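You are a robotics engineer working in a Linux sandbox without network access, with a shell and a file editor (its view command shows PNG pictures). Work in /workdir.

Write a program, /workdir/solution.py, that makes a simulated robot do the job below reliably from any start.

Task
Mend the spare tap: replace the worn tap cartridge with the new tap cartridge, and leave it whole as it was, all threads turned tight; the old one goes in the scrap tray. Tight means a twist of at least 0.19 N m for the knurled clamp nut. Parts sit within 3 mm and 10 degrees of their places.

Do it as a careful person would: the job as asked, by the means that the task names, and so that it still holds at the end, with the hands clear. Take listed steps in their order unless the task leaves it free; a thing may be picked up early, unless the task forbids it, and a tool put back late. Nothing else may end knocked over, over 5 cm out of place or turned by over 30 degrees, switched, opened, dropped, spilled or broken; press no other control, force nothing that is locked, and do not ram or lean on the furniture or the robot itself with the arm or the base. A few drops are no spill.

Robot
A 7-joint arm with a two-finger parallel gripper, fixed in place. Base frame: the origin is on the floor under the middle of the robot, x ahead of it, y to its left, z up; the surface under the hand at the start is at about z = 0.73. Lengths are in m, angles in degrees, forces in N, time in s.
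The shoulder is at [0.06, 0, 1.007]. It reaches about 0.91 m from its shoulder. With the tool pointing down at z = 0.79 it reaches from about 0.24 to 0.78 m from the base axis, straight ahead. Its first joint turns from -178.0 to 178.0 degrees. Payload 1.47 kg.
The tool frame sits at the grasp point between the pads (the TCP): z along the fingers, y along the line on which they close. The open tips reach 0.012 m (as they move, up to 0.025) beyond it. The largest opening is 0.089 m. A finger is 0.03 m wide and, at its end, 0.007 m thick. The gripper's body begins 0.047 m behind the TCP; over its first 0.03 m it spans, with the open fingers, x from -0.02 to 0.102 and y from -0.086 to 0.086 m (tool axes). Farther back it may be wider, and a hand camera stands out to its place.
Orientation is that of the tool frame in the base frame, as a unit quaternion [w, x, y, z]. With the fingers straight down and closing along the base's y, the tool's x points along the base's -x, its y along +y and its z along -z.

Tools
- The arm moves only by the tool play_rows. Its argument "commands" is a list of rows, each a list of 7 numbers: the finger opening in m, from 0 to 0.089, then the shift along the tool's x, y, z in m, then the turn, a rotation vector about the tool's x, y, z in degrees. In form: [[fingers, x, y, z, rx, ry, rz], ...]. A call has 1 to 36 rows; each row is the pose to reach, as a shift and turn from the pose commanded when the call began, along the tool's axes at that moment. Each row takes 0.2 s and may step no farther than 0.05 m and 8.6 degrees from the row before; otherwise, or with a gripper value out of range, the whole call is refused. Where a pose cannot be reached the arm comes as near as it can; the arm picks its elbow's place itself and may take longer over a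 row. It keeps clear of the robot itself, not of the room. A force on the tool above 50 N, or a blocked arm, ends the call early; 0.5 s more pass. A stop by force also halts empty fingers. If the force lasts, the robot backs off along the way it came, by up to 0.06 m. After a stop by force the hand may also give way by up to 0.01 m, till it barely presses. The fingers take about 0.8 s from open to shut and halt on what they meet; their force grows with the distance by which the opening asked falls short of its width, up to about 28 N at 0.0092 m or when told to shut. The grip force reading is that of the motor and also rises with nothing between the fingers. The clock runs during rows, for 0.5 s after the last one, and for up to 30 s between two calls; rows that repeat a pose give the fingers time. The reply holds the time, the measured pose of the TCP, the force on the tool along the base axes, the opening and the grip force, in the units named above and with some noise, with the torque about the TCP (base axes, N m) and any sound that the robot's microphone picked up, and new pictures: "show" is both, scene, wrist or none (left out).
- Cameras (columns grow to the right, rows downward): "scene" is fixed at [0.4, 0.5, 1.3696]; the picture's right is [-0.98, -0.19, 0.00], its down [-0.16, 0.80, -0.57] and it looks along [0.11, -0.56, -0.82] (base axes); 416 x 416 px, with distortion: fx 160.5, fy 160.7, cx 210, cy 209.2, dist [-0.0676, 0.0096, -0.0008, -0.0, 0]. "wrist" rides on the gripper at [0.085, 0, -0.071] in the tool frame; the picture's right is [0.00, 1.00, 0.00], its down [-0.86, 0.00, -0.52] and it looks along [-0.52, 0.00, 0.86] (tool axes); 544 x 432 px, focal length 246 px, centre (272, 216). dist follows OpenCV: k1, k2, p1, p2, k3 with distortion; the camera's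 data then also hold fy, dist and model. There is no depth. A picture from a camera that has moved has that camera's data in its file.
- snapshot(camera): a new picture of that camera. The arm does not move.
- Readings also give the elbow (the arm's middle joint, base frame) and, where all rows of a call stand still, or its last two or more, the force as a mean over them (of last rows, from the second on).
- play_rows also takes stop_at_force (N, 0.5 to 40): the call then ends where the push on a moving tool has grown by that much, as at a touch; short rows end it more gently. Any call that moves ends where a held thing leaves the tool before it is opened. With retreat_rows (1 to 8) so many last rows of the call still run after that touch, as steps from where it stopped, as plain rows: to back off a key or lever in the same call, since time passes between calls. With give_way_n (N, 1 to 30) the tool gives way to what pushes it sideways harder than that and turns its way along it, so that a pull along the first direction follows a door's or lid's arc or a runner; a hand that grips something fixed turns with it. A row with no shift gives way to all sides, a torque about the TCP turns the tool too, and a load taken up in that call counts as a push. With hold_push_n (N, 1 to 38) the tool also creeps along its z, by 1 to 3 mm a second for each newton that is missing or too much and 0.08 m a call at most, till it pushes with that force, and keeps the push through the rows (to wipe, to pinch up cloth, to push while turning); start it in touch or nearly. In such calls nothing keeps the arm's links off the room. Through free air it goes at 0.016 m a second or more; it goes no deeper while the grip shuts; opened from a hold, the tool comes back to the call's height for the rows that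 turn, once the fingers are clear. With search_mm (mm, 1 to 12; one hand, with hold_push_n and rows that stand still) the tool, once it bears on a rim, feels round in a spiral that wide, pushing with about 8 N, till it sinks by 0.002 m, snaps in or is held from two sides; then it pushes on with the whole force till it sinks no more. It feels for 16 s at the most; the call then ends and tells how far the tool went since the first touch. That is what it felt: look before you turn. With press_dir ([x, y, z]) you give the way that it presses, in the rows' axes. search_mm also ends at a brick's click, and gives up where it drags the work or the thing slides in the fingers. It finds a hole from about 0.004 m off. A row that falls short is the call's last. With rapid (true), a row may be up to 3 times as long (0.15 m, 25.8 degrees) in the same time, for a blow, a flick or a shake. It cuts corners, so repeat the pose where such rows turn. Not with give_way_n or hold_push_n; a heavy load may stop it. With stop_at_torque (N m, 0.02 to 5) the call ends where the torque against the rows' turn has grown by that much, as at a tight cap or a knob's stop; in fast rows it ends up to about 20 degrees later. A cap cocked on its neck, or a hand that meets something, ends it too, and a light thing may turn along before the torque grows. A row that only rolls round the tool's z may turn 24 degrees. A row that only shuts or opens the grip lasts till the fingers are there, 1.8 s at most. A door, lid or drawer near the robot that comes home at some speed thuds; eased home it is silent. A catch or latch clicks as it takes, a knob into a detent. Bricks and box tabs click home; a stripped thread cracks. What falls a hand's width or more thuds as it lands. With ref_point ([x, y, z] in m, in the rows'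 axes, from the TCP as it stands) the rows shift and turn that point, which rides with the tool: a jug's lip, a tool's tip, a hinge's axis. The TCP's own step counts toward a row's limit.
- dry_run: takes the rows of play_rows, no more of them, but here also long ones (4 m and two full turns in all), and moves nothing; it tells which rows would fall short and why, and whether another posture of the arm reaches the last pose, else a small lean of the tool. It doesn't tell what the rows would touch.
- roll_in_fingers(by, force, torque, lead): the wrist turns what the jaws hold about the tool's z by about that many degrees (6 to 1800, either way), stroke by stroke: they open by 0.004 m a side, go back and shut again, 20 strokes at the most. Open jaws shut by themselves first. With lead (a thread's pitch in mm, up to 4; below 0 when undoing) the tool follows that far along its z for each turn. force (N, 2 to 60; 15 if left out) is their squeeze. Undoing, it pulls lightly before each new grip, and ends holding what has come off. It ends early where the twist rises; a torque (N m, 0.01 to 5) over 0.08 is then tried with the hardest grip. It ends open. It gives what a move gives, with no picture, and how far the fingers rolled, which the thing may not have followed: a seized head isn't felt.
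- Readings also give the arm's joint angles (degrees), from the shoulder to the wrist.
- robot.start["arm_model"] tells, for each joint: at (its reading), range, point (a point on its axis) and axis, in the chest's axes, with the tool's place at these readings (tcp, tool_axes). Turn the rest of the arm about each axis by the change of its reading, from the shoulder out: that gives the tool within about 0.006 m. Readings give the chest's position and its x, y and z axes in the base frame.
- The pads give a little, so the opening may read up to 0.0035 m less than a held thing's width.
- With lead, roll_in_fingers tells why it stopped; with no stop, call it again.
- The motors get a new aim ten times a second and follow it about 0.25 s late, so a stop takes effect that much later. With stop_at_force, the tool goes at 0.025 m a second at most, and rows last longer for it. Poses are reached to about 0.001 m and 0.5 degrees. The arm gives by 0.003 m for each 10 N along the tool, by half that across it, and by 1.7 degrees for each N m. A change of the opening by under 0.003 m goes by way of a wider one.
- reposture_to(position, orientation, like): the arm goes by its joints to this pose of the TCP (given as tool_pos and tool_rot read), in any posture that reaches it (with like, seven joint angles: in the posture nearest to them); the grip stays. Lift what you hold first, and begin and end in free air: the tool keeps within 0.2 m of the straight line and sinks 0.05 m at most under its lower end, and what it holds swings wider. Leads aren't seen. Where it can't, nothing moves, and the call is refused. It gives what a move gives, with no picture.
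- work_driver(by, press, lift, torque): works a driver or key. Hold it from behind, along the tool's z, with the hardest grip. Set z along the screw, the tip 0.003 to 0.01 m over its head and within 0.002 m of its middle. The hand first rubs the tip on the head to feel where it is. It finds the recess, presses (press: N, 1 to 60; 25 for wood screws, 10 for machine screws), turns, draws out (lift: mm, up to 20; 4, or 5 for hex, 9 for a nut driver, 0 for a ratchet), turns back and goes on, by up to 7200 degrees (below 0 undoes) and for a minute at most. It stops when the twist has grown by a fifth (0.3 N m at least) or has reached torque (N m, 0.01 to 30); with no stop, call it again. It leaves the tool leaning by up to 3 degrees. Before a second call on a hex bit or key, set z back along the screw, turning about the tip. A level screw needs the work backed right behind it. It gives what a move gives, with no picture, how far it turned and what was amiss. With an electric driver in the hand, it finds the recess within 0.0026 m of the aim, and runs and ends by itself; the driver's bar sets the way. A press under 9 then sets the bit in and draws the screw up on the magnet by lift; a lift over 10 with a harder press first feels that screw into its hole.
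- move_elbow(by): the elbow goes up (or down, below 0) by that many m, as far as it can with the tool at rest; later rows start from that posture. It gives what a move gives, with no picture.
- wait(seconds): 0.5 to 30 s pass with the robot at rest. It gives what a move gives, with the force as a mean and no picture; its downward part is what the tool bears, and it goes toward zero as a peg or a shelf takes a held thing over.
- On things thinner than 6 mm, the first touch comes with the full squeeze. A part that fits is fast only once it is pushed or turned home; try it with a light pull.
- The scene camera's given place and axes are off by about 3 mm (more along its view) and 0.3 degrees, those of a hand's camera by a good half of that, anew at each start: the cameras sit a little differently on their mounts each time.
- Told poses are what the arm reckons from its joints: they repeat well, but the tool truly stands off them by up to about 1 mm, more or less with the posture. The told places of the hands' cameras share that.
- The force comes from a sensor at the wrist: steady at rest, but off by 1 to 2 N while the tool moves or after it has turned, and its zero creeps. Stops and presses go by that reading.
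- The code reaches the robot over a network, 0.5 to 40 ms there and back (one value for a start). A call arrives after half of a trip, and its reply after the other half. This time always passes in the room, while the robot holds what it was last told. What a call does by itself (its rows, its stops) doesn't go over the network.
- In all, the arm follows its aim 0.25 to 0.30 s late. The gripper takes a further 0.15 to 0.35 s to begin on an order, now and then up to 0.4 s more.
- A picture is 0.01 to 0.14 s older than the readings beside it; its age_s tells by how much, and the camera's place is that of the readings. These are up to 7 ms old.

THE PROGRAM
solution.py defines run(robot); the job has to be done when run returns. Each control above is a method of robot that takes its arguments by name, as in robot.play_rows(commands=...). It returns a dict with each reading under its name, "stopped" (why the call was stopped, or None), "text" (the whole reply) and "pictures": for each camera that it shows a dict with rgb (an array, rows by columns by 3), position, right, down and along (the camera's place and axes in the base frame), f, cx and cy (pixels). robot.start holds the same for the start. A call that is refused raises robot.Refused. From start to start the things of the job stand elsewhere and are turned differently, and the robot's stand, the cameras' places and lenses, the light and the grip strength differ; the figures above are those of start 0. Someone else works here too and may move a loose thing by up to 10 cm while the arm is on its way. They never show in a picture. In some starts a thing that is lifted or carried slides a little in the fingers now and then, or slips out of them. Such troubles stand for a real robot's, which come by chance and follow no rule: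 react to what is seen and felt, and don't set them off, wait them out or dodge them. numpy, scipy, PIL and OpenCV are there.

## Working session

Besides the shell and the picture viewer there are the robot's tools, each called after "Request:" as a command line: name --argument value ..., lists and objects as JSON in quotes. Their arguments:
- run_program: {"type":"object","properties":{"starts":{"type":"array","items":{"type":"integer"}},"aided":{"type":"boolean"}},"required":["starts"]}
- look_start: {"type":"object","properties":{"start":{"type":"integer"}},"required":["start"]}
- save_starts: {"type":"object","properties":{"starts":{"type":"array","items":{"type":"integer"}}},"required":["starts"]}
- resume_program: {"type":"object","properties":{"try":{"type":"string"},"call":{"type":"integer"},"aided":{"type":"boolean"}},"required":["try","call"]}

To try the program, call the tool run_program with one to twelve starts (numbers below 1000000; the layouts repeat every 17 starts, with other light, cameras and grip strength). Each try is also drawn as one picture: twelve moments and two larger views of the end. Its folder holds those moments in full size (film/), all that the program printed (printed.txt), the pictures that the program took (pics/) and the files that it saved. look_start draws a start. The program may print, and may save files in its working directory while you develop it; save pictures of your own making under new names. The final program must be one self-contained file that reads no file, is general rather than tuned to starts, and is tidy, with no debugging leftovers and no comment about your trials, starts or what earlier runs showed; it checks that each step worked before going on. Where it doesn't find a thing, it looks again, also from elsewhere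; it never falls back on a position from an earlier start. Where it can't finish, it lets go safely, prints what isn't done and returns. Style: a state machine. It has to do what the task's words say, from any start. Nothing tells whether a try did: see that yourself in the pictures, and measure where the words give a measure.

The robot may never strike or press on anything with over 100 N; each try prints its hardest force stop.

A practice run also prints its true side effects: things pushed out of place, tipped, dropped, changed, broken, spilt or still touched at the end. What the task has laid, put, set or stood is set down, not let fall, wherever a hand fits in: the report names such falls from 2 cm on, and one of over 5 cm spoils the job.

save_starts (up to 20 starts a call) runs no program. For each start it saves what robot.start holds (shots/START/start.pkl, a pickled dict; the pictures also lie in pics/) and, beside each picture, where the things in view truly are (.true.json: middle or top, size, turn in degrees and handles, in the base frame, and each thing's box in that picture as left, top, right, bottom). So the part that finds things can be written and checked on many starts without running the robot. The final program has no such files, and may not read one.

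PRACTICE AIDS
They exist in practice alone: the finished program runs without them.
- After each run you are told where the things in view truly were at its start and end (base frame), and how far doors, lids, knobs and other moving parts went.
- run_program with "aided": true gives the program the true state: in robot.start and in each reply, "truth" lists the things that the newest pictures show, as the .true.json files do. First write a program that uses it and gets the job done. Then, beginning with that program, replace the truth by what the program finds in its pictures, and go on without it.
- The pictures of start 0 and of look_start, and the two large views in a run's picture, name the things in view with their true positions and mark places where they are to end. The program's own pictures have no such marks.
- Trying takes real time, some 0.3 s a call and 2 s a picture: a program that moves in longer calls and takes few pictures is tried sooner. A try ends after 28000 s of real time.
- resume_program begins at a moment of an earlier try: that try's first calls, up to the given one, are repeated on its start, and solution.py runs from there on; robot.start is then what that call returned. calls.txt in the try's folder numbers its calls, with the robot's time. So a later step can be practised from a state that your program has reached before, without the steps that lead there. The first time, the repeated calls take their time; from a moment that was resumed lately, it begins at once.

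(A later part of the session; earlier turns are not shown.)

```bash
cd /workdir; cat src/80_job.py
```

```text
# ---------------------------------------------------------------- the job

class State(Enum):
    FIND_TAP = auto()
    MEASURE_TAP = auto()
    MAP_BENCH = auto()
    GRIP_ON_TAP = auto()
    UNSCREW = auto()
    PULL_OFF = auto()
    PUT_ASIDE = auto()
    SCRAP = auto()
    FIND_KEY = auto()
    PICK_UP = auto()
    SEAT = auto()
    TIGHTEN = auto()
    CHECK_SEAT = auto()
    DECIDE = auto()
    RECOVER = auto()
    LOCATE = auto()
    STAND_UP = auto()
    WITHDRAW = auto()
    GIVE_UP = auto()
    END = auto()


class Job:
    """The state machine. Each state is the method of its name and returns the next state."""
    BENCH_GUESS = 0.73
    PATIENCE = 60  # states that one step may take
    TIGHT_ENOUGH = ((2.0, 1), (1.55, 3), (1.25, 12))  # (multiple of the twist asked for, how often it must be read)

    def __init__(self, robot):
        self.arm = Arm(robot)
        self.bench = self.hand = None
        self.steps = ([("take off", part) for part in (HANDLE, COVER, NUT)] + [("scrap", WORN)]
                      + [("fit", part) for part in (NEW, NUT, COVER, HANDLE)])
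        self.mapped = self.key_known = False
        self.last_seen = self.failed_in = None
        self.effort = self.troubles = 0

    def run(self):
        state = State.FIND_TAP
        while state is not State.END:
            self.effort += 1
            if self.effort + 2 * self.troubles > self.PATIENCE:
                state = State.GIVE_UP
            try:
                state = getattr(self, state.name.lower())()
            except (Trouble, ValueError, self.arm.robot.Refused) as trouble:
                print(f"{state.name}: {trouble}")
                state = self.after_trouble(state, trouble)

    def after_trouble(self, state, trouble):
        if isinstance(trouble, Slipped):
            self.hand.held = self.arm.held_width = None
            self.last_seen = self.arm.pose.p
        self.failed_in = state
        self.troubles += 10 if isinstance(trouble, Lost) else 1
        return State.END if state is State.GIVE_UP else State.RECOVER

    @property
    def task(self):
        return self.steps[0][0]

    @property
    def part(self):
        return self.steps[0][1]

    def step_done(self):
        self.steps.pop(0)
        self.effort = self.troubles = 0
        return State.DECIDE

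    def place_tap(self, handle):
        self.bench = Bench(handle.shifted(-UP * HANDLE.seat))
        self.hand = Hand(self.arm, self.bench)

    # Finding things

    def find_tap(self):
        arm, top = self.arm, self.BENCH_GUESS + TAP_HEIGHT
        arm.shift(UP * max(0.0, top + 0.2 - arm.aim.p[2]), 0.03)
        arm.grip(WIDE)
        for radius, azimuths in ((0.4, range(-10, 91, 20)), (0.44, range(110, -91, -20))):
            views = []
            for azimuth in azimuths:
                place = at_height(arm.linkage.shoulder + radius * heading(azimuth), top + 0.22)
                arm.reposture(Pose(place, tool_turn(azimuth - 35)))
                views.append(arm.look())
            dots = [view.on_level(pair, top) - UP * HANDLE.height for view in views for pair in view.dot_pairs()]
            guesses = [Pose((red + blue) / 2, turn(z=bearing(red - blue) + 90)) for red, blue in dots]
            grid = level_grid(arm.linkage.shoulder, 0.75, [top - HANDLE.height / 2], 0.008)
            for place in likely_places(HANDLE, views, grid, 2):
                guesses += [resting(HANDLE, R, place) for R in attitudes(HANDLE)]
            guesses = [pose for pose in guesses if len(showing(HANDLE, pose, views)) > 1]
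            score, handle = best_fit(HANDLE, views, guesses, LEVEL)
            if score > LIKELY:
                self.place_tap(handle)
                return State.MEASURE_TAP
        raise Trouble("the tap is not seen")

    def measure_tap(self):
        """Fixes the tap's axis and heading by sight, and its height by touch."""
        self.arm.reposture(self.hand.over(at_height(self.arm.pose.p, self.bench.z), 0, 0.36))
        views = self.hand.look_around(self.bench.tap.p, TAP_HEIGHT + 0.09)
        score, handle = best_fit(HANDLE, views, [self.bench.seat(HANDLE)], LEVEL)
        if score < FAINT:
            raise Trouble("the handle is not where it seemed to be")
        self.place_tap(handle)
        self.hand.travel(Pose(handle.p + UP * 0.075, self.arm.aim.R))
        excess = self.hand.top_on_tap(HANDLE)
        if excess is None:
            raise Trouble("the handle is not felt where it was seen")
        self.arm.grip(WIDE)
        views += self.hand.look_around(self.bench.tap.p, TAP_HEIGHT + 0.035)
        self.arm.mount, handle = calibrate(views, handle.shifted(UP * excess))
        self.place_tap(handle)
        return State.MAP_BENCH

    def sweep(self, sides, lean, opening):
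        """A row of views along the bench."""
        tap, linkage, views = self.bench.tap, self.arm.linkage, []
        self.arm.grip(opening)
        for side in sides:
            point = tap.apply(np.array([0.07, side, 0.32]))
            azimuth, radius = linkage.azimuth(point), np.clip(flat_distance(point, linkage.shoulder), 0.33, 0.6)
            yaw = azimuth + min(wrap(tap.yaw + 170 - azimuth), -30)
            place = at_height(linkage.shoulder + radius * heading(azimuth), point[2])
            self.hand.travel(Pose(place, tool_turn(yaw, lean)))
            views.append(self.arm.look())
        return views

    def map_bench(self):
        tap, sides = self.bench.tap, np.linspace(-0.15, 0.5, 11)
        rows = [self.sweep(sides, 10, WIDE), self.sweep(sides[::-1] + 0.03, -10, 0.0)]
        views = sum(rows, [])
        for shape in (NEW, TRAY):
            score, pose = self.hand.search(shape, views, tap.p, 0.6, False)
            if score > LIKELY:
                self.bench.things[shape] = pose
        self.bench.chart(rows)
        for shape in (NEW, TRAY):
            if shape not in self.bench.things:
                self.hand.look_along_bench(shape)
        self.mapped = True
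        return State.DECIDE

    def decide(self):
        """Chooses what to do for the current step from where its part is."""
        if not self.steps:
            return State.WITHDRAW
        part, pose = self.part, self.bench.things.get(self.part)
        if pose is None:
            return State.LOCATE
        self.last_seen = pose.p
        if pose.p[2] > self.bench.z + 0.07:
            return State.GRIP_ON_TAP
        if self.task == "scrap" and self.bench.in_tray(part, pose):
            return self.step_done()
        if not self.bench.stands(pose):
            return State.STAND_UP
        if self.task == "take off" and not self.bench.in_tray(part, pose):
            return self.step_done()
        return State.FIND_KEY if part is NEW and not self.key_known else State.PICK_UP

    # Taking the tap apart

    def grip_on_tap(self):
        part, pose = self.part, self.bench.things[self.part]
        if part.round:
            tool = self.hand.over(pose.p, STROKE / 2 if part is NUT else 0, part.grip[0])
        else:
            grips = [pose @ Pose(UP * part.grip[0], tool_turn(yaw)) for yaw in (0, 180)]
            tool = min(grips, key=self.arm.linkage.strain)
        self.arm.grip(part.grip[1] + SPARE + (0.02 if self.troubles else 0))
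        self.hand.travel(tool.shifted(UP * 0.04))
        self.hand.reach_down(tool)
        self.hand.close_on(part, pose, part.grip[1])
        return State.UNSCREW if part is NUT else State.PULL_OFF

    def regrip(self, roll, place):
        """Lets go of the nut, rolls the wrist to this angle and grips it again with the TCP at a place."""
        pose = self.hand.let_go(0.012)
        self.arm.shift(place - self.arm.aim.p)
        self.arm.roll(roll - self.arm.joints[6], 20)
        self.hand.close_on(NUT, pose, NUT.grip[1])

    def unscrew(self):
        """Turns the nut up stroke by stroke, with a light pull after each."""
        first = self.arm.pose.p
        for stroke in range(1, 2 * THREAD_TURNS * 360 // int(STROKE)):
            self.arm.roll(-STROKE, 8, PITCH * STROKE / 360, stop_at_torque=1.5 if stroke == 1 else 0.3)
            height = self.arm.pose.p[2]
            if not self.arm.feel(UP * 0.008, 9, 0.0008) and self.arm.pose.p[2] > height + 0.003:
                return State.PULL_OFF
            self.regrip(STROKE / 2, first + UP * PITCH * min(stroke * STROKE / 360, THREAD_TURNS))
        raise Trouble("the clamp nut does not come off its thread")

    def pull_off(self):
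        if self.arm.feel(UP * (self.part.entry + 0.004), 18):
            raise Trouble(f"the {self.part.name} does not come off")
        self.hand.back_off()
        return State.SCRAP if self.task == "scrap" else State.PUT_ASIDE

    def confirm_resting(self, pose, floor):
        """Rises from a part that was just set down and sees that it has stayed there."""
        part, self.key_known, self.last_seen = self.part, False, pose.p
        self.arm.shift(UP * 0.045)
        R = turn(z=pose.yaw) if pose.tilt < 45 else pose.R
        seen = self.hand.still_there(part, resting(part, R, pose.apply(part.middle), floor), self.arm.look())
        if seen is None:
            return State.LOCATE
        self.bench.things[part] = seen
        return State.DECIDE

    def put_aside(self):
        spot, yaw = self.hand.free_place()
        self.hand.set_down(spot, tool_turn(yaw))
        return self.confirm_resting(self.hand.let_go(), self.bench.z)

    def scrap(self):
        hand, things, lean = self.hand, self.bench.things, tool_angles(self.arm.aim.R)[1]
        if TRAY not in things:
            hand.look_along_bench(TRAY)
        spot, yaw = hand.find_place(self.bench.tray_spots, (lean, 0))
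        try:
            hand.last_look(TRAY, things[TRAY], self.arm.look())
        except Trouble:
            hand.look_for(TRAY, spot)
            return State.SCRAP
        hand.set_down(spot, tool_turn(yaw, lean))
        return self.confirm_resting(hand.let_go(), self.bench.z + TRAY_FLOOR)

    # Putting it together

    def find_key(self):
        pose = self.bench.things[NEW]
        self.arm.grip(0.06)
        views = self.hand.look_around(pose.p, 0.115)
        score, pose = best_fit(NEW, views, [pose], SLIDING)
        if score < LIKELY:
            return State.LOCATE
        yaw = key_direction(pose, views)
        if yaw is None:
            yaw = key_direction(pose, self.hand.look_around(pose.p, 0.115, (-150, -60, 60)))
        if yaw is None:
            return State.STAND_UP
        self.bench.things[NEW], self.key_known = Pose(pose.p, turn(z=yaw)), True
        return State.PICK_UP

    def pick_up(self):
        part, pose, hand = self.part, self.bench.things[self.part], self.hand
        grip = hand.top_grip(part, pose, self.task == "fit")
        if grip is None:
            return State.STAND_UP
        self.arm.grip(part.grip[1] + SPARE)
        hand.travel((pose @ grip).shifted(UP * 0.045))
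        views = [self.arm.look()]
        seen = hand.last_look(part, pose, views[0])
        self.arm.follow([(seen @ grip).shifted(UP * 0.04)])
        hand.reach_down(seen @ grip)
        views.append(self.arm.look())
        hand.close_on(part, refine(part, seen, views, sliding(part, seen)), part.grip[1])
        hand.in_hand.p[1] = 0.0
        return {"fit": State.SEAT, "scrap": State.SCRAP, "take off": State.PUT_ASIDE}[self.task]

    def seat(self):
        part, arm, hand = self.part, self.arm, self.hand
        seat = self.bench.seat(part).shifted(UP * PITCH * THREAD_TURNS * (part is NUT))
        if part is NUT:
            R = hand.over(seat.p, -STROKE / 2, 0).R
        else:
            R = tool_turn(tool_angles(seat.R @ hand.in_hand.R.T)[0])
        tool = Pose(seat.p - R @ hand.in_hand.p, R)

        def excess():
            return arm.pose.p[2] - tool.p[2]

        hand.travel(hand.lowest_clear(tool, self.bench.obstacles()))
        if not arm.feel(UP * (part.entry + 0.006 - excess()), 3, 0.004):
            arm.centre_on(tool.p)
            arm.feel(UP * -(excess() + 0.004), 4)
        if excess() > 0.003:
            arm.play(np.zeros((5, 6)), hold_push_n=6, search_mm=4)
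        for twist in (10, -20, 35, -50):
            if part is NEW and excess() > 0.011:
                arm.roll(twist, 1.5, hold_push_n=4, stop_at_torque=0.1)
        if excess() > 0.011:
            raise Trouble(f"the {part.name} does not go home")
        if part is NUT:
            if excess() > 0.003:
                arm.centre_on(tool.p)
            return State.TIGHTEN
        arm.feel(UP * -0.008, 9, 0.001)
        hand.let_go()
        return State.CHECK_SEAT

    def tighten(self):
        """Runs the nut down stroke by stroke, slowly near the end, till it resists."""
        arm, turned = self.arm, 0.0
        while turned < 2 * THREAD_TURNS * 360:
            yaw = arm.pose.yaw
            if turned == 0:
                resists = arm.roll(STROKE, 8, hold_push_n=5, stop_at_torque=0.22)
            elif turned < THREAD_TURNS * 360 - STROKE - 60:
                resists = arm.roll(STROKE, 8, -PITCH * STROKE / 360, stop_at_torque=0.2)
            else:
                resists = any(arm.roll(STROKE / 2, 3.1, -PITCH * STROKE / 720, stop_at_torque=0.17) for _ in range(2))
            turned += (yaw - arm.pose.yaw + 10) % 360 - 9
            place = self.bench.seat(NUT).p + UP * (NUT.grip[0] + PITCH * max(0.0, THREAD_TURNS - turned / 360))
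            self.regrip(-STROKE / 2, place)
            if resists and self.nip_up():
                self.hand.let_go()
                return State.CHECK_SEAT
            if resists:
                turned += 30
                self.regrip(-STROKE / 2, place)
        raise Trouble("the clamp nut does not take its thread")

    def nip_up(self):
        """Turns by small steps; returns whether the twist has passed what tight means by a good margin."""
        self.arm.rest()
        zero, twists = self.arm.twist, []
        if not self.arm.roll(30, 1.0, stop_at_torque=TIGHT):
            return False
        for _ in range(20):
            self.arm.roll(1.2, 1.2)
            twists.append(self.arm.twist - zero)
            if any(sum(twist > margin * TIGHT for twist in twists) >= count for margin, count in self.TIGHT_ENOUGH):
                print(f"The clamp nut is tight: it took {twists[-1]:.2f} N m.")
                return True
        return False

    def check_seat(self):
        part = self.part
        excess = self.hand.top_on_tap(part)
        if excess is None or excess < -0.003:
            return State.LOCATE
        seat = self.bench.things[part] = self.bench.seat(part).shifted(UP * excess)
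        if excess > 0.0018:
            raise Trouble(f"the {part.name} stands {excess / MM:.1f} mm proud")
        if part is HANDLE:
            self.arm.grip(WIDE)
            score, seen = best_fit(part, [self.arm.look()], [seat], SLIDING)
            if score > LIKELY and abs(wrap(seen.yaw - seat.yaw)) > 6:
                raise Trouble("the handle sits askew")
        return self.step_done()

    def withdraw(self):
        self.hand.travel(Pose(self.bench.tap.apply(np.array([0.1, 0, 0.33])), self.arm.aim.R))
        print("The tap is mended and the worn cartridge is in the scrap tray.")
        return State.END

    # When something has gone wrong

    def recover(self):
        self.arm.rest(2.0)
        if not self.mapped:
            return State.FIND_TAP
        if self.hand.held and self.failed_in in (State.UNSCREW, State.PULL_OFF, State.TIGHTEN):
            self.hand.let_go()
        self.hand.back_off()
        if self.hand.held:
            return State.STAND_UP
        self.failed_in = None
        return State.LOCATE if self.steps else State.WITHDRAW

    def locate(self):
        """Finds a part that is not where it was: on the bench nearby, back on the tap, or farther off."""
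        part, hand, self.key_known = self.part, self.hand, False
        if not hand.look_for(part, self.last_seen):
            hand.travel(hand.over(self.bench.tap.p, 0, TAP_HEIGHT + 0.07))
            excess = hand.top_on_tap(part, 0.035)
            if excess is not None and excess > -0.003:
                self.bench.things[part] = self.bench.seat(part).shifted(UP * excess)
            else:
                hand.back_off()
                hand.look_along_bench(part)
        return State.DECIDE

    def stand_up(self):
        """Takes a part that has fallen over, or stands awkwardly, and stands it on a free spot."""
        part, hand = self.part, self.hand
        if not hand.held:
            hand.pinch(part, self.bench.things[part])
        if part is WORN and self.failed_in is not State.SCRAP:
            return State.SCRAP
        self.failed_in, self.last_seen = None, hand.put_right().p
        self.arm.shift(UP * 0.045)
        return State.LOCATE

    def give_up(self):
        print("Not done: " + "; ".join(f"{task} the {part.name}" for task, part in self.steps))
        if self.hand and self.hand.held:
            self.arm.feel(UP * (self.bench.z - self.arm.pose.p[2]), 3, 0.004)
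            self.hand.let_go()
        self.arm.shift(UP * max(0.0, self.BENCH_GUESS + TAP_HEIGHT + 0.09 - self.arm.pose.p[2]))
        return State.END


def run(robot):
    Job(robot).run()
```

```bash
cd /workdir; cat src/50_map.py; cat src/20_shapes.py
```

```text
# ---------------------------------------------------------------- the bench and what stands on it

def texture(view):
    """A picture's fine detail, scaled to about the same strength everywhere, and that strength."""
    light = np.log(view.rgb.mean(axis=2) + 0.2)
    detail = (light - cv2.GaussianBlur(light, (0, 0), 2.5)) * view.clear
    return detail / np.sqrt(cv2.blur(detail ** 2, (9, 9)).clip(0) + 0.008 ** 2), abs(detail)


def stereo_points(view, neighbours, low, high):
    """Where the detail of a view lies, found by matching it with other views level by level."""
    detail, strength = texture(view)
    rows, columns = np.nonzero(strength[::2, ::2] > 0.015)
    pixels = 2 * np.stack([columns, rows], axis=1)
    corners = view.centre + np.array([[-90, -90], [90, -90], [90, 90], [-90, 90]])
    levels = view.camera.p[2] - 1 / np.linspace(*1 / (view.camera.p[2] - np.array([low, high])), 110)
    match = np.zeros((len(levels), len(pixels)), np.float32)
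    for other in neighbours:
        theirs = texture(other)[0]
        for i, z in enumerate(levels):
            their_corners = other.project(view.on_level(corners, z))
            warp = cv2.getPerspectiveTransform(np.float32(their_corners), np.float32(corners))
            product = detail * cv2.warpPerspective(theirs, warp, detail.shape[::-1])
            match[i] += cv2.blur(product, (11, 11))[2 * rows, 2 * columns] / len(neighbours)
    best = match.argmax(axis=0)
    rival = np.where(abs(np.arange(len(levels))[:, None] - best) > 4, match, 0).max(axis=0)
    sure = (match.max(axis=0) > np.maximum(0.6, rival + 0.15)) & (best > 0) & (best < len(levels) - 1)
    return view.on_level(pixels[sure], levels[best[sure]])


def standing_points(views, bench_z):
    """Points of what stands on the bench, from a row of views; each is borne out by a second view."""
    clouds = [stereo_points(view, (before, after), bench_z - 0.04, bench_z + 0.29)
              for before, view, after in zip(views, views[1:], views[2:])]
    kept = []
    for i, cloud in enumerate(clouds):
        others = cKDTree(np.concatenate(clouds[:i] + clouds[i + 1:]))
        kept.append(cloud[others.query(cloud, 4, distance_upper_bound=0.01)[0][:, -1] < 0.01])
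    return np.concatenate(kept)


def sloping_face(points, frame):
    """The largest unbroken group of points that lie on a leaflet facing along a frame's x, and where its foot is."""
    local = frame.inverse().apply(points)
    feet = local[:, 0] + LEAFLET_SLOPE * local[:, 2]
    counts, bins = np.histogram(feet, np.arange(-0.5, 0.3, 0.002))
    foot = bins[ndimage.gaussian_filter1d(counts.astype(float), 1.5).argmax()] + 0.001
    on_face = np.array([i for i in np.argsort(local[:, 1]) if abs(feet[i] - foot) < 0.005], int)
    group = max(np.split(on_face, 1 + np.flatnonzero(np.diff(local[on_face, 1]) > 0.12)), key=len)
    return local[group], foot, frame


def find_leaflets(points, tap, middle):
    """Poses of the leaflets. Only their print shows, so each is placed by the end nearer to the middle of the views."""
    points, poses = thinned(points[points[:, 2] > tap.p[2] + 0.03], 0.006), []
    frames = [Pose(tap.p, turn(z=tap.yaw + yaw)) for yaw in range(-40, 41)]
    while len(poses) < 4:
        face, foot, frame = max((sloping_face(points, frame) for frame in frames), key=lambda found: len(found[0]))
        if len(face) < 50 or np.ptp(face[:, 2]) < 0.09:
            break
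        ends = face[[2, -3], 1] + np.array([1, -1]) * LEAFLET.width / 2
        side = ends[np.argmin(abs(face[[2, -3], 1] - frame.inverse().apply(middle)[1]))]
        poses.append(frame @ Pose(np.array([foot, side, 0])))
        points = points[outside_by(LEAFLET.solids, poses[-1].inverse().apply(points)) > 0.012]
    return poses


class Bench:
    """The bench around the tap: where it is bare, what stands on it, and where the job's things are."""
    CELL = 0.01
    CORNER = np.array([-0.45, -0.7])  # of the mapped area, in the tap's frame
    SIZE = (90, 150)

    def __init__(self, tap):
        self.tap, self.z = tap, float(tap.p[2])
        self.things = {TAP: tap, **{part: self.seat(part) for part in (WORN, NUT, COVER, HANDLE)}}
        self.headings = {}  # in which the parts were last let go: that of a round one cannot be seen
        self.clutter, self.leaflets = np.zeros((0, 3)), []
        cells = np.moveaxis(np.indices(self.SIZE), 0, -1) * self.CELL + self.CORNER
        self.cells = tap.apply(np.dstack([cells, np.zeros(self.SIZE)]))
        self.to_edge, self.uncovered = np.zeros(self.SIZE), np.ones(self.SIZE, bool)
        self.wall = -0.16  # how far behind the tap the room is known to reach

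    def seat(self, part):
        return self.tap.shifted(UP * part.seat)

    def stands(self, pose):
        """Whether a thing at this pose is upright on the bare bench."""
        return pose.tilt < 1 and abs(pose.p[2] - self.z) < 0.002

    def cell(self, points):
        index = np.round((self.tap.inverse().apply(points)[..., :2] - self.CORNER) / self.CELL).astype(int)
        return tuple(np.clip(index, 0, np.array(self.SIZE) - 1).T)

    def find_edges(self, views):
        """Follows the white top from the tap, which stands square on it, to its front edge and its ends."""
        white = sum(sample(view.colour("white"), view.project(self.cells)) for view in views)
        seen = sum(sample(view.clear, view.project(self.cells)) for view in views)
        white = ndimage.binary_opening(white > 0.7 * seen + 0.3, iterations=2)
        labels, _ = ndimage.label(white)
        x, y, _ = np.moveaxis(self.tap.inverse().apply(self.cells), -1, 0)
        top = np.isin(labels, labels[white & (np.hypot(x, y) < 0.12)])
        if not top.any():
            raise Trouble("no bare bench is seen around the tap")
        front = np.median((x * top).max(axis=0)[top.any(axis=0) & (abs(y[0]) < 0.3)])
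        strip = (x[:, 0] > 0) & (x[:, 0] < front)
        left, right = np.median((y * top)[strip].min(axis=1)), (y * white)[strip].max()
        self.to_edge = np.min([front - x, y - left, right - y], axis=0) + self.CELL / 2

    def chart(self, rows):
        """Finds the bench's edges and the things on it that are not the job's, from rows of views."""
        views = sum(rows, [])
        self.find_edges(views)
        points = np.concatenate([standing_points(row, self.z) for row in rows])
        points = points[points[:, 2] - self.z > np.where(self.to_edge[self.cell(points)] > 0.03, 0.012, 0.05)]
        for shape, pose in self.things.items():
            points = points[outside_by(shape.solids, pose.inverse().apply(points)) > 0.022]
        self.leaflets = find_leaflets(points, self.tap, np.mean([view.tool.p for view in views], axis=0))
        self.uncovered = self.to_edge > -0.02
        for pose in self.leaflets:
            points = points[outside_by(LEAFLET.solids, pose.inverse().apply(points)) > 0.012]
            local = pose.inverse().apply(self.cells)
            self.uncovered &= (local[..., 0] > -0.01) | (abs(local[..., 1]) > LEAFLET.width / 2 - 0.03)
        heights = np.zeros(self.SIZE)
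        np.maximum.at(heights, self.cell(points), points[:, 2] - self.z)
        heights = ndimage.grey_closing(heights, size=(3, 5))
        self.clutter = np.concatenate([(self.cells + (heights - below)[..., None] * UP)[heights > below]
                                       for below in np.arange(0, 0.3, 0.015)])
        self.wall = min(self.wall, self.tap.inverse().apply(self.known_points())[:, 0].min() + 0.015)

    def past_wall(self, points):
        """How far points reach behind the rearmost thing on the bench, where a wall may stand."""
        return max(0.0, self.wall - self.tap.inverse().apply(points)[:, 0].min())

    def known_points(self, without=None):
        known = list(self.things.items()) + [(LEAFLET, pose) for pose in self.leaflets]
        return np.concatenate([pose.apply(shape.skin) for shape, pose in known if shape is not without])

    def obstacles(self, without=None):
        return np.r_[self.clutter, self.known_points(without)]

    def gap(self, shape, pose, obstacles):
        """How near a shape comes to the obstacles, up to 0.03."""
        local = pose.inverse().apply(obstacles)
        for axis, (low, high) in enumerate(zip(*shape.bounds)):
            local = local[(local[:, axis] > low - 0.03) & (local[:, axis] < high + 0.03)]
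        return float(outside_by(shape.solids, local).min(initial=0.03))

    def cluttered(self, shape, pose):
        """Whether a thing at this pose would be in the middle of something else that was seen on the bench."""
        return np.sum(outside_by(shape.solids, pose.inverse().apply(self.clutter)) < -0.004) > 2

    def note(self, shape, pose):
        """Records where a thing was found. What had been mapped in that very place was the thing itself."""
        if self.cluttered(shape, pose):
            self.clutter = self.clutter[outside_by(shape.solids, pose.inverse().apply(self.clutter)) > 0.02]
        if shape.round and self.stands(pose):
            pose = Pose(pose.p, turn(z=self.headings.get(shape, self.tap.yaw)))
        self.things[shape] = pose

    def free_spots(self, near):
        """(cost, place) of bare places around the tap; it is cheap to be near a point and far from edges and things."""
        spots = self.cells[self.uncovered & (self.to_edge > 0.04) & (np.indices(self.SIZE).sum(axis=0) % 2 == 0)]
        room = cKDTree(self.obstacles()[:, :2]).query(spots[:, :2])[0]
        costs = (4 * np.linalg.norm(spots[:, :2] - near[:2], axis=1) + 1.5 * ramp(room, 0.05, 0.03)
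                 + np.interp(self.to_edge[self.cell(spots)], [0.04, 0.06, 0.12], [1.5, 0.45, 0]))
        usable = (room > 0.03) & (np.linalg.norm(spots - self.tap.p, axis=1) < 0.38)
        return list(zip(costs[usable], spots[usable]))

    def tray_spots(self):
        """(cost, place) of places in the tray; its middle is cheapest."""
        spots = box(range(-30, 31, 15), range(-20, 21, 10), [TRAY_FLOOR / MM])
        return list(zip(40 * np.linalg.norm(spots[:, :2], axis=1), self.things[TRAY].apply(spots)))

    def in_tray(self, shape, pose):
        if TRAY not in self.things:
            return False
        local = (self.things[TRAY].inverse() @ pose).apply(shape.points)
        return bool(np.all(abs(local[:, :2]) < TRAY.points[:, :2].max(axis=0)) and local[:, 2].min() < 0.012)
# ---------------------------------------------------------------- shapes (outlines given in mm)

def box(xs, ys, zs):
    return np.array([[x, y, z] for x in xs for y in ys for z in zs], float) * MM


def ring(radius, z, count=36):
    a = np.linspace(0, 2 * np.pi, count, endpoint=False)
    return np.stack([radius * np.cos(a), radius * np.sin(a), np.full(count, z)], axis=1) * MM


def lathe(*profile):
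    return np.concatenate([ring(radius, z) for radius, z in profile])


def rounded(x, y, radius, z):
    """A level rectangle with round corners, from its half sizes."""
    return (box((radius - x, x - radius), (radius - y, y - radius), [z])[:, None] + ring(radius, 0, 16)).reshape(-1, 3)


def thinned(points, spacing):
    return points[np.unique(np.round(points / spacing), axis=0, return_index=True)[1]]


def faces(block):
    return np.unique(ConvexHull(block).equations.round(5), axis=0)


def outside_by(solids, points):
    """About how far points lie outside some convex solids, given by their faces; below 0 inside."""
    return np.min([(planes[:, :3] @ points.T + planes[:, 3:]).max(axis=0) for planes in solids], axis=0)


@dataclass(eq=False)
class Shape:
    """A thing in its own frame: origin at its foot, z up its axis, x towards its lever, key or spout."""
    name: str
    colour: str
    pieces: list  # convex, the main one first
    width: float = 0.0
    holes: tuple = ()  # (radius, height, +1 if it faces up or -1)
    round: bool = False
    hollow: bool = False
    rests: tuple = ()  # turns about x and y in which it can lie when it has fallen
    leans: tuple = ((0, 45), (0, 135))  # and those in which it can lean on something
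    grip: tuple = ()  # (height of the TCP, width) for a grip from above
    pinches: tuple = ()  # (point, closing lines, width) of the grips for when it has fallen, the main one first
    settles: float = 4.0  # from how far off upright it rocks onto its foot
    seat: float = 0.0  # height of its foot over the bench when it is fitted
    entry: float = 0.0  # how far over its seat it first meets the tap

    @cached_property
    def points(self):
        return np.concatenate(self.pieces)

    @cached_property
    def bounds(self):
        return self.points.min(axis=0), self.points.max(axis=0)

    @cached_property
    def height(self):
        return float(self.points[:, 2].max())

    @cached_property
    def middle(self):
        return UP * self.pieces[0][:, 2].max() / 2

    @cached_property
    def solids(self):
        return [faces(piece) for piece in self.pieces]

    @cached_property
    def filling(self):
        """Points inside the pieces that have the thing's colour."""
        return np.concatenate([piece.mean(axis=0) * (1 - share) + share * piece[::len(piece) // 14 + 1]
                               for piece in self.pieces[:2] for share in (0.45, 0.8)])

    @cached_property
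    def skin(self):
        """Points all over its surface, about 6 mm apart."""
        shares = np.array([(i, j, 24 - i - j) for i in range(25) for j in range(25 - i)]) / 24
        hulls = [ConvexHull(piece) for piece in self.pieces]
        walls = [hull.points[hull.simplices[abs(hull.equations[:, 2]) * self.hollow < 0.9]] for hull in hulls]
        return thinned((shares @ np.concatenate(walls)).reshape(-1, 3), 0.006)


ACROSS, ALONG, SIDEWAYS = [heading(angle) for angle in range(0, 180, 15)], [UP], [heading(90)]


def cartridge(name, colour):
    body, collar = lathe((12.3, 0), (12.3, 35.5)), lathe((8.7, 35.5), (8.7, 46))
    stem = box((-3.9, 3.9), (-3.9, 3.9), (46, 67.7))
    return Shape(name, colour, [body, collar, stem], width=0.025, rests=((0, 90),),
                 pinches=(((0, 0, 0.025), ACROSS, 0.025), ((0, 0, 0.008), ACROSS, 0.025),
                          ((0, 0, 0.064), ACROSS, 0.009), ((0, 0, 0.034), ALONG, 0.068)),
                 settles=8, grip=(0.073, 0.008), seat=0.078, entry=0.024)


HANDLE = Shape("handle", "black", [lathe((19.6, 0), (19.8, 23.6), (18, 26)), box((0, 77.4), (-7.6, 7.6), (19, 23.8))],
               width=0.040, rests=((0, 180), (90, 9), (-90, 9)),
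               leans=((45, 0), (-45, 0), (135, 0), (-135, 0), (0, -25), (0, 205)),
               pinches=(((0.038, 0, 0.0215), SIDEWAYS, 0.015), ((0.038, 0, 0.0215), ALONG, 0.005),
                        ((0, 0, 0.013), ACROSS, 0.040), ((0, 0, 0.013), ALONG, 0.026)),
               grip=(0.028, 0.040), seat=0.130, entry=0.016)
COVER = Shape("cover", "grey", [lathe((24.3, 0), (24.5, 28), (22.5, 33), (15, 36))],
              width=0.049, holes=((9.8, 35.8, 1), (21.4, 0, -1)), round=True, rests=((0, 90), (0, 180)),
              pinches=(((0, 0, 0.019), ACROSS, 0.049), ((0, 0, 0.018), ALONG, 0.036)),
              settles=32, grip=(0.030, 0.049), seat=0.088, entry=0.030)
NUT = Shape("clamp nut", "brass", [lathe((20.8, 0), (20.9, 26.2), (20, 27))],
            width=0.042, holes=((9.3, 27, 1), (16.8, 0, -1)), round=True, rests=((0, 90), (0, 180)),
            pinches=(((0, 0, 0.019), ACROSS, 0.042), ((0, 0, 0.0135), ALONG, 0.027)),
            settles=32, grip=(0.028, 0.042), seat=0.091, entry=0.011)
WORN = cartridge("worn cartridge", "brown")
NEW = cartridge("new cartridge", "blue")
TRAY = Shape("scrap tray", "red", [np.r_[rounded(51, 41, 8, 0), rounded(53.8, 43.8, 10, 24)]], width=0.1, hollow=True)
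TAP = Shape("tap", "grey", [lathe((23, 0), (23, 88), (16, 102)), box((-41, 41), (-41, 41), (0, 18)),
                            np.r_[box([20], (-9, 9), (36, 58)), box([100], (-8, 8), (54, 77))]])
LEAFLET = Shape("leaflet", "white", [np.r_[box((2, -200), (-210, 210), [0]), box((-154, -166), (-210, 210), [270])]],
                width=0.42)
LEAFLET_SLOPE = 0.577  # how far its face leans back for each metre of height
TAP_HEIGHT = HANDLE.seat + HANDLE.height
TRAY_FLOOR = 0.004
DOTS = np.array([[0, -0.0039, HANDLE.height], [0, 0.0039, HANDLE.height]])  # red and blue, on the handle
KEY = box([14.5], (-1, 1), (12, 15, 18))  # red, on the cartridge
PITCH, THREAD_TURNS = 0.0015, 4
TIGHT = 0.19  # N m


def tip_reach(opening):
    """How far the finger tips stand beyond the TCP: they swing on arcs."""
    return float(np.sqrt(0.055 ** 2 - (opening / 2 - 0.009) ** 2) - 0.030)


def gripper_blocks(opening):
    """Convex blocks, in the tool frame, of the pads, the knuckles and the palm."""
    tip, gap = tip_reach(opening) / MM, opening / 2 / MM
    pad = np.r_[box((-15, 15), (gap, gap + 7), [tip]), box((-16, 16), (gap, gap + 16), [tip - 36])]
    joint = np.r_[box((-16, 16), (gap, gap + 17), [tip - 36]), box((-16, 16), (gap, gap + 34), [tip - 58])]
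    links = np.r_[box((-16, 16), (gap, gap + 40), [tip - 60]), box((-16, 16), (10, 58), [-91])]
    palm = np.r_[box((-24, 24), (-54, 54), [-47]), box((-28, 28), (-56, 56), [-77])]
    return [block * [1, side, 1] for block in (pad, joint, links) for side in (1, -1)] + [palm]


@lru_cache(maxsize=None)
def hand_shape(opening):
    body = np.r_[box((-28, 28), (-56, 56), [-77]), box((-42, 42), (-56, 56), (-100, -150))]
    camera = np.r_[box((60, 104), (-24, 24), [-58]), box((30, 117), (-24, 24), (-78, -150))]
    wrist = lathe((46, -150), (46, -290))[::3]
    return Shape("hand", "black", gripper_blocks(opening) + [body, camera, wrist])
```

```bash
cd /workdir; cat dev/lg; cat dev/hooks.py; cat dev/drops.py; ls runs/027_start79 | head -30; cat runs/027_start79/printed.txt | cut -c1-200 | head -60
```

```text
#!/bin/bash
# dev/lg run from to
awk -v a=$2 -v b=$3 '/^[0-9]/{n=$1} n>=a && n<=b' /workdir/runs/$1/log.txt | grep -v 'PIC$\|^== DECIDE' | sed 's/ truetilt/ tt/; s/stopped in row/row/' | awk '!($1=="fit" && $2<'${4:-0.15}')' | cut -c1-200


# ================= development hooks
import pickle as _pk, time as _tm, sys as _sys
np.set_printoptions(precision=4, suppress=True, linewidth=220)
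def LOG(*a):
    with open('log.txt','a') as f: print(*a,file=f)
DROPS=(0,range(8))
class Spy:
    def __init__(s,robot):
        s._r=robot; s.start=robot.start; s.Refused=robot.Refused; s.last=robot.start; s.n=0; s.truth={}; s.alltruth={}; s.arm=None; s.state=''
        g=np.random.default_rng(int(robot.start['pictures']['wrist']['rgb'].sum()) if robot.start.get('pictures') else 0)
        s.drops={int(k):g.uniform(.15,.9) for k in g.choice(DROPS[1],DROPS[0],replace=False)}
    def __getattr__(s,name):
        f=getattr(s._r,name)
        def call(**kw):
            who=[]; fr=_sys._getframe(1)
            while fr and fr.f_code.co_name!='run':
                if isinstance(fr.f_locals.get('self'),Arm): s.arm=fr.f_locals['self']
                if fr.f_code.co_name not in('play','follow','shift'): who.append(fr.f_code.co_name)
                fr=fr.f_back
            if s.n>=1100: raise RuntimeError('too many calls')
            step=8-len(JOB.steps) if s.n else 0
            if name=='play_rows' and step in s.drops and JOB.hand and JOB.hand.held and who[0]=='travel' and s.state in('put_aside','scrap','seat'):
                rows=kw['commands']; k=max(1,int(len(rows)*s.drops.pop(step))); f(commands=rows[:k]); z=[0.0]*6
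                f(commands=[[min(.088,s.arm.width+.012)]+z]); r=f(commands=[[0.0]+z]); s.n+=3
                r['stopped']='what was held left the tool'; LOG('      DROP')
            else: r=f(**kw); s.n+=1
            if name=='snapshot':
                rr={**s.last,'truth':None,**r,'mount':np.r_[s.arm.mount.p,turn_vector(s.arm.mount.R)]}; rr.pop('arm_model',None)
                _pk.dump(rr,open(f'v{s.n:03d}.pkl','wb')); s.truth={x['name']:x for x in r.get('truth') or []}; s.alltruth.update(s.truth)
                LOG(s.n,'/'.join(who[::-1]),'PIC')
            elif 'tool_pos' in r:
                s.last=r; q=r['tool_rot']; e=tool_angles(Rotation.from_quat([*q[1:],q[0]]).as_matrix())
                extra=[l.replace("the force on the tool changed by as much as was asked","TOUCH").split('; the commanded')[0] for l in r['text'].split('\n') if not l.startswith(('time_s','tool_pos','tool_rot','contact_force','wrist_torque','grip_width','finger_force','joint angles','elbow','chest','joints allow','stops so','mean force'))]
                LOG(s.n,'/'.join(who[::-1]),'t%.0f'%r['time_s'],'%.1f %.1f %.1f'%tuple(np.array(r['tool_pos'])*1e3),'a %.0f %.0f %.0f'%tuple(e),'F %.1f %.1f %.1f'%tuple(r['contact_force']),'T',r['wrist_torque'][2],'w%.1f'%(r['grip_width']*1e3),'J',*[int(x) for x in r['joint angles'][2:]],*extra)
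            return r
        return call
TN={'handle':'tap handle','cover':'tap cover','clamp nut':'knurled clamp nut','worn cartridge':'worn tap cartridge','new cartridge':'tap cartridge','scrap tray':'scrap tray'}
def _centre(S,P):
    c=(S.points.max(0)+S.points.min(0))/2
    return P.apply(c+([0.0017,0,0] if 'cartridge' in S.name and P.tilt<5 else 0))
def _desc(S,P):
    if P is None: return 'None'
    t=SPY.truth.get(TN.get(S.name)); c=_centre(S,P)
    o='%s %.1f %.1f %.1f yaw %.0f tilt %.0f'%(S.name,*c*1e3,P.yaw,P.tilt)
    if t: o+=' | err %.1f %.1f %.1f yaw %.0f truetilt %.0f'%(*(c-t['centre'])*1e3,wrap(P.yaw-t['yaw']+90),t['tilt'])
    return o
_bf=best_fit
def best_fit(S,views,starts,free,*a):
    t=_tm.process_time(); r=_bf(S,views,starts,free,*a); LOG('      fit %.2f'%r[0],_desc(S,r[1]),'free',int(sum(free)),'%.1fs'%(_tm.process_time()-t)); return r
_fl=find_leaflets
def find_leaflets(P,T,m):
    r=_fl(P,T,m); o=''; np.save('cloud.npy',P)
    for L in r:
        c=L.apply(np.array([-0.1,0,0])); xs=[x for k,x in SPY.alltruth.items() if 'leaflet' in k and flat_distance(x['centre'],c)<0.3]
        if xs: x=xs[0]; e=turn(z=x['yaw']-90).T@(c-x['centre']); o+=' | %s %.0f %.0f yaw %.0f'%(x['name'][:4],e[0]*1e3,e[1]*1e3,wrap(L.yaw-x['yaw']+90))
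        else: o+=' | ? %s'%T.inverse().apply(c)
    LOG('      leaflets',o); return r
_cal=calibrate
def calibrate(v,h):
    m,p=_cal(v,h); LOG('      mount',m.p*1e3,turn_vector(m.R),_desc(HANDLE,p)); return m,p
_kd=key_direction
def key_direction(P,v):
    y=_kd(P,v); LOG('      key',y if y is None else _desc(NEW,Pose(P.p,turn(z=y)))); return y
def _wrap_state(name):
    f=getattr(Job,name)
    def g(self):
        LOG('==',name.upper(),self.steps[0][1].name if self.steps else '','call',SPY.n,'cpu %.0f'%_tm.process_time()); SPY.state=name
        if self.bench is not None: _pk.dump(dict(state=name,n=SPY.n,steps=len(self.steps),mount=self.arm.mount.__dict__,tap=self.bench.tap.__dict__,things={k.name:v.__dict__ for k,v in self.bench.things.items()},clutter=self.bench.clutter,wall=self.bench.wall,leaflets=[p.__dict__ for p in self.bench.leaflets],to_edge=self.bench.to_edge,uncovered=self.bench.uncovered),open('bench.pkl','wb'))
        try: return f(self)
        except Exception as e: LOG('!!',type(e).__name__,e); raise
    g.__code__=g.__code__.replace(co_name='run'); setattr(Job,name,g)
for _s in State:
    if _s is not State.END: _wrap_state(_s.name.lower())
def run(robot):
    global SPY,JOB
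    SPY=Spy(robot); JOB=Job(SPY); SPY.arm=JOB.arm; JOB.run()
DROPS=(2,range(8))
bench.pkl
calls.txt
cloud.npy
film
film.png
log.txt
pics
printed.txt
solution.py
v004.pkl
v006.pkl
v008.pkl
v010.pkl
v012.pkl
v014.pkl
v017.pkl
v019.pkl
v024.pkl
v032.pkl
v034.pkl
v036.pkl
v039.pkl
v041.pkl
v043.pkl
v045.pkl
v047.pkl
v049.pkl
v051.pkl
v053.pkl
v055.pkl
SEAT: it slipped out of the fingers
STAND_UP: the arm did not get there: stopped in row 7: the force on the tool passed its limit at 61 N (the readings are from after the stop); the commanded pose is now the measured one
RECOVER: the arm did not get there: stopped in row 4: the force on the tool passed its limit at 58 N (the readings are from after the stop); the commanded pose is now the measured one
RECOVER: the arm did not get there: stopped in row 4: the force on the tool passed its limit at 59 N (the readings are from after the stop); the commanded pose is now the measured one
RECOVER: the arm did not get there: stopped in row 4: the force on the tool passed its limit at 56 N (the readings are from after the stop); the commanded pose is now the measured one
RECOVER: the arm did not get there: stopped in row 4: the force on the tool passed its limit at 58 N (the readings are from after the stop); the commanded pose is now the measured one
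RECOVER: the arm did not get there: stopped in row 4: the force on the tool passed its limit at 56 N (the readings are from after the stop); the commanded pose is now the measured one
RECOVER: the arm did not get there: stopped in row 4: the force on the tool passed its limit at 59 N (the readings are from after the stop); the commanded pose is now the measured one
RECOVER: the arm did not get there: stopped in row 4: the force on the tool passed its limit at 56 N (the readings are from after the stop); the commanded pose is now the measured one
RECOVER: the arm did not get there: stopped in row 4: the force on the tool passed its limit at 58 N (the readings are from after the stop); the commanded pose is now the measured one
RECOVER: the arm did not get there: stopped in row 4: the force on the tool passed its limit at 56 N (the readings are from after the stop); the commanded pose is now the measured one
RECOVER: the arm did not get there: stopped in row 4: the force on the tool passed its limit at 56 N (the readings are from after the stop); the commanded pose is now the measured one
RECOVER: the arm did not get there: stopped in row 4: the force on the tool passed its limit at 59 N (the readings are from after the stop); the commanded pose is now the measured one
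RECOVER: the arm did not get there: stopped in row 3: the force on the tool passed its limit at 60 N (the readings are from after the stop); the commanded pose is now the measured one
RECOVER: the arm did not get there: stopped in row 3: the force on the tool passed its limit at 58 N (the readings are from after the stop); the commanded pose is now the measured one
RECOVER: the arm did not get there: stopped in row 3: the force on the tool passed its limit at 59 N (the readings are from after the stop); the commanded pose is now the measured one
RECOVER: the arm did not get there: stopped in row 3: the force on the tool passed its limit at 68 N (the readings are from after the stop); the commanded pose is now the measured one
RECOVER: the arm did not get there: stopped in row 4: the force on the tool passed its limit at 54 N (the readings are from after the stop); the commanded pose is now the measured one
Not done: fit the new cartridge; fit the clamp nut; fit the cover; fit the handle
```

```bash
cd /workdir; grep -n "DROP\|^==\|^!!" runs/027_start79/log.txt | cut -c1-140 | sed -n 25,70p
```

```text
275:== DECIDE new cartridge call 203 cpu 37
276:== FIND_KEY new cartridge call 203 cpu 37
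286:== PICK_UP new cartridge call 210 cpu 37
302:== SEAT new cartridge call 224 cpu 38
303:      DROP
305:!! Slipped it slipped out of the fingers
306:== RECOVER new cartridge call 227 cpu 38
309:== LOCATE new cartridge call 229 cpu 38
337:== DECIDE new cartridge call 242 cpu 50
338:== STAND_UP new cartridge call 242 cpu 50
347:!! Trouble the arm did not get there: stopped in row 7: the force on the tool passed its limit at 61 N (the readings are from after the 
348:== RECOVER new cartridge call 249 cpu 53
351:!! Trouble the arm did not get there: stopped in row 4: the force on the tool passed its limit at 58 N (the readings are from after the 
352:== RECOVER new cartridge call 251 cpu 53
355:!! Trouble the arm did not get there: stopped in row 4: the force on the tool passed its limit at 59 N (the readings are from after the 
356:== RECOVER new cartridge call 253 cpu 53
359:!! Trouble the arm did not get there: stopped in row 4: the force on the tool passed its limit at 56 N (the readings are from after the 
360:== RECOVER new cartridge call 255 cpu 53
363:!! Trouble the arm did not get there: stopped in row 4: the force on the tool passed its limit at 58 N (the readings are from after the 
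364:== RECOVER new cartridge call 257 cpu 53
367:!! Trouble the arm did not get there: stopped in row 4: the force on the tool passed its limit at 56 N (the readings are from after the 
368:== RECOVER new cartridge call 259 cpu 53
371:!! Trouble the arm did not get there: stopped in row 4: the force on the tool passed its limit at 59 N (the readings are from after the 
372:== RECOVER new cartridge call 261 cpu 53
375:!! Trouble the arm did not get there: stopped in row 4: the force on the tool passed its limit at 56 N (the readings are from after the 
376:== RECOVER new cartridge call 263 cpu 53
379:!! Trouble the arm did not get there: stopped in row 4: the force on the tool passed its limit at 58 N (the readings are from after the 
380:== RECOVER new cartridge call 265 cpu 53
383:!! Trouble the arm did not get there: stopped in row 4: the force on the tool passed its limit at 56 N (the readings are from after the 
384:== RECOVER new cartridge call 267 cpu 53
387:!! Trouble the arm did not get there: stopped in row 4: the force on the tool passed its limit at 56 N (the readings are from after the 
388:== RECOVER new cartridge call 269 cpu 53
391:!! Trouble the arm did not get there: stopped in row 4: the force on the tool passed its limit at 59 N (the readings are from after the 
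392:== RECOVER new cartridge call 271 cpu 53
395:!! Trouble the arm did not get there: stopped in row 3: the force on the tool passed its limit at 60 N (the readings are from after the 
396:== RECOVER new cartridge call 273 cpu 53
399:!! Trouble the arm did not get there: stopped in row 3: the force on the tool passed its limit at 58 N (the readings are from after the 
400:== RECOVER new cartridge call 275 cpu 53
403:!! Trouble the arm did not get there: stopped in row 3: the force on the tool passed its limit at 59 N (the readings are from after the 
404:== RECOVER new cartridge call 277 cpu 53
407:!! Trouble the arm did not get there: stopped in row 3: the force on the tool passed its limit at 68 N (the readings are from after the 
408:== RECOVER new cartridge call 279 cpu 53
411:!! Trouble the arm did not get there: stopped in row 4: the force on the tool passed its limit at 54 N (the readings are from after the 
412:== GIVE_UP new cartridge call 281 cpu 53
```

```bash
cd /workdir; sed -n '330,356p;408,420p' runs/027_start79/log.txt | cut -c1-230; ls runs/027_start79/film
```

```text
      fit 0.69 cover 495.7 238.1 746.8 yaw 88 tilt 0 | err -0.3 0.1 -1.2 yaw 15 truetilt 0 free 3 0.1s
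      fit 0.56 clamp nut 564.0 439.6 742.3 yaw -138 tilt 0 | err -1.0 0.6 -0.7 yaw 4 truetilt 0 free 3 0.1s
      fit 0.32 new cartridge 495.0 343.2 741.1 yaw -177 tilt 90 | err 0.0 -1.8 0.1 yaw -1 truetilt 90 free 3 1.0s
      fit 0.32 new cartridge 495.0 343.1 741.1 yaw -177 tilt 90 | err 0.0 -1.9 0.1 yaw -1 truetilt 90 free 3 1.0s
      fit 0.15 new cartridge 518.9 341.9 741.1 yaw -5 tilt 90 | err 23.9 -3.1 0.1 yaw 171 truetilt 90 free 3 1.1s
      fit 0.14 new cartridge 510.4 346.8 741.1 yaw 19 tilt 90 | err 15.4 1.8 0.1 yaw -165 truetilt 90 free 3 1.0s
      fit 0.34 new cartridge 495.0 343.2 740.1 yaw 96 tilt 90 | err -0.0 -1.8 -0.9 yaw -88 truetilt 90 free 6 3.7s
== DECIDE new cartridge call 242 cpu 50
== STAND_UP new cartridge call 242 cpu 50
243 stand_up/pinch/grip t460 511.5 342.7 843.8 a -23 -0 -0 F -2.5 -0.9 2.9 T 0.0 w46.8 J 5 102 -3 51 -117
244 stand_up/pinch/travel t463 508.3 348.8 812.4 a -0 14 -15 F -3.4 -0.8 3.4 T 0.11 w46.8 J 9 74 -9 80 -137
245 stand_up/pinch/look PIC
      fit 0.29 new cartridge 495.6 343.6 741.1 yaw -175 tilt 90 | err 0.6 -1.4 0.1 yaw 1 truetilt 90 free 3 0.0s
246 stand_up/pinch/reach_down/feel t466 508.4 349.0 766.2 a -0 13 -15 F -0.4 0.2 0.1 T 0.03 w46.8 J 9 75 -10 75 -136 stopped in row 13: TOUCH
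247 stand_up/pinch/reach_down t467 508.3 349.3 767.3 a -0 14 -15 F -0.3 0.3 0.2 T 0.02 w46.8 J 9 75 -10 75 -136
248 stand_up/pinch/close_on/grip t469 508.6 348.3 767.6 a -0 14 -15 F -0.2 -2.3 1.0 T 0.01 w24.4 J 9 75 -10 75 -136
249 stand_up/put_right/upend/free_place/find_place/travel t474 502.7 353.0 795.5 a -1 13 -15 F 2.2 0.8 -2.8 T -0.25 w23.1 J 10 76 -10 78 -135 stopped in row 7: the force on the tool passed its limit at 61 N (the readings are from 
!! Trouble the arm did not get there: stopped in row 7: the force on the tool passed its limit at 61 N (the readings are from after the stop); the commanded pose is now the measured one
== RECOVER new cartridge call 249 cpu 53
250 recover/rest t476 502.8 352.9 795.5 a -1 14 -15 F 0.1 1.5 -3.9 T -0.49 w23.1 J 10 75 -10 78 -135
251 recover/back_off t478 502.5 352.8 795.6 a -2 13 -15 F 1.3 2.2 -3.3 T -0.26 w22.9 J 11 76 -10 77 -134 stopped in row 4: the force on the tool passed its limit at 58 N (the readings are from after the stop)
!! Trouble the arm did not get there: stopped in row 4: the force on the tool passed its limit at 58 N (the readings are from after the stop); the commanded pose is now the measured one
== RECOVER new cartridge call 251 cpu 53
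252 recover/rest t480 502.5 352.7 795.6 a -2 13 -14 F 2.1 2.5 -4.3 T -0.18 w22.9 J 11 77 -10 77 -134
253 recover/back_off t482 502.3 352.6 795.7 a -2 13 -14 F 2.8 2.7 -4.7 T -0.18 w22.4 J 11 77 -10 76 -134 stopped in row 4: the force on the tool passed its limit at 59 N (the readings are from after the stop)
!! Trouble the arm did not get there: stopped in row 4: the force on the tool passed its limit at 59 N (the readings are from after the stop); the commanded pose is now the measured one
== RECOVER new cartridge call 253 cpu 53
== RECOVER new cartridge call 279 cpu 53
280 recover/rest t533 498.8 352.2 799.7 a -7 11 -9 F -4.7 -2.7 5.6 T -0.14 w20.0 J 17 87 -10 67 -129
281 recover/back_off t534 498.7 352.2 799.9 a -7 11 -8 F 5.0 3.9 -5.4 T 0.07 w20.0 J 18 87 -10 67 -129 stopped in row 4: the force on the tool passed its limit at 54 N (the readings are from after the stop)
!! Trouble the arm did not get there: stopped in row 4: the force on the tool passed its limit at 54 N (the readings are from after the stop); the commanded pose is now the measured one
== GIVE_UP new cartridge call 281 cpu 53
282 give_up/feel t535 498.7 352.2 799.9 a -7 11 -8 F -0.5 0.6 0.4 T -0.08 w20.0 J 18 87 -10 67 -129 stopped in row 3: TOUCH
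283 give_up/let_go/grip t536 498.3 351.2 799.8 a -7 11 -8 F -0.2 0.2 -0.1 T 0.01 w41.6 J 18 87 -10 67 -129
284 give_up t539 497.6 351.6 975.6 a -7 11 -8 F 0.0 -0.1 -0.6 T 0.0 w41.6 J 21 71 -8 91 -129
00_0s.png
01_26s.png
02_56s.png
03_77s.png
04_99s.png
05_153s.png
06_180s.png
07_228s.png
08_286s.png
09_356s.png
10_441s.png
11_539s.png
```

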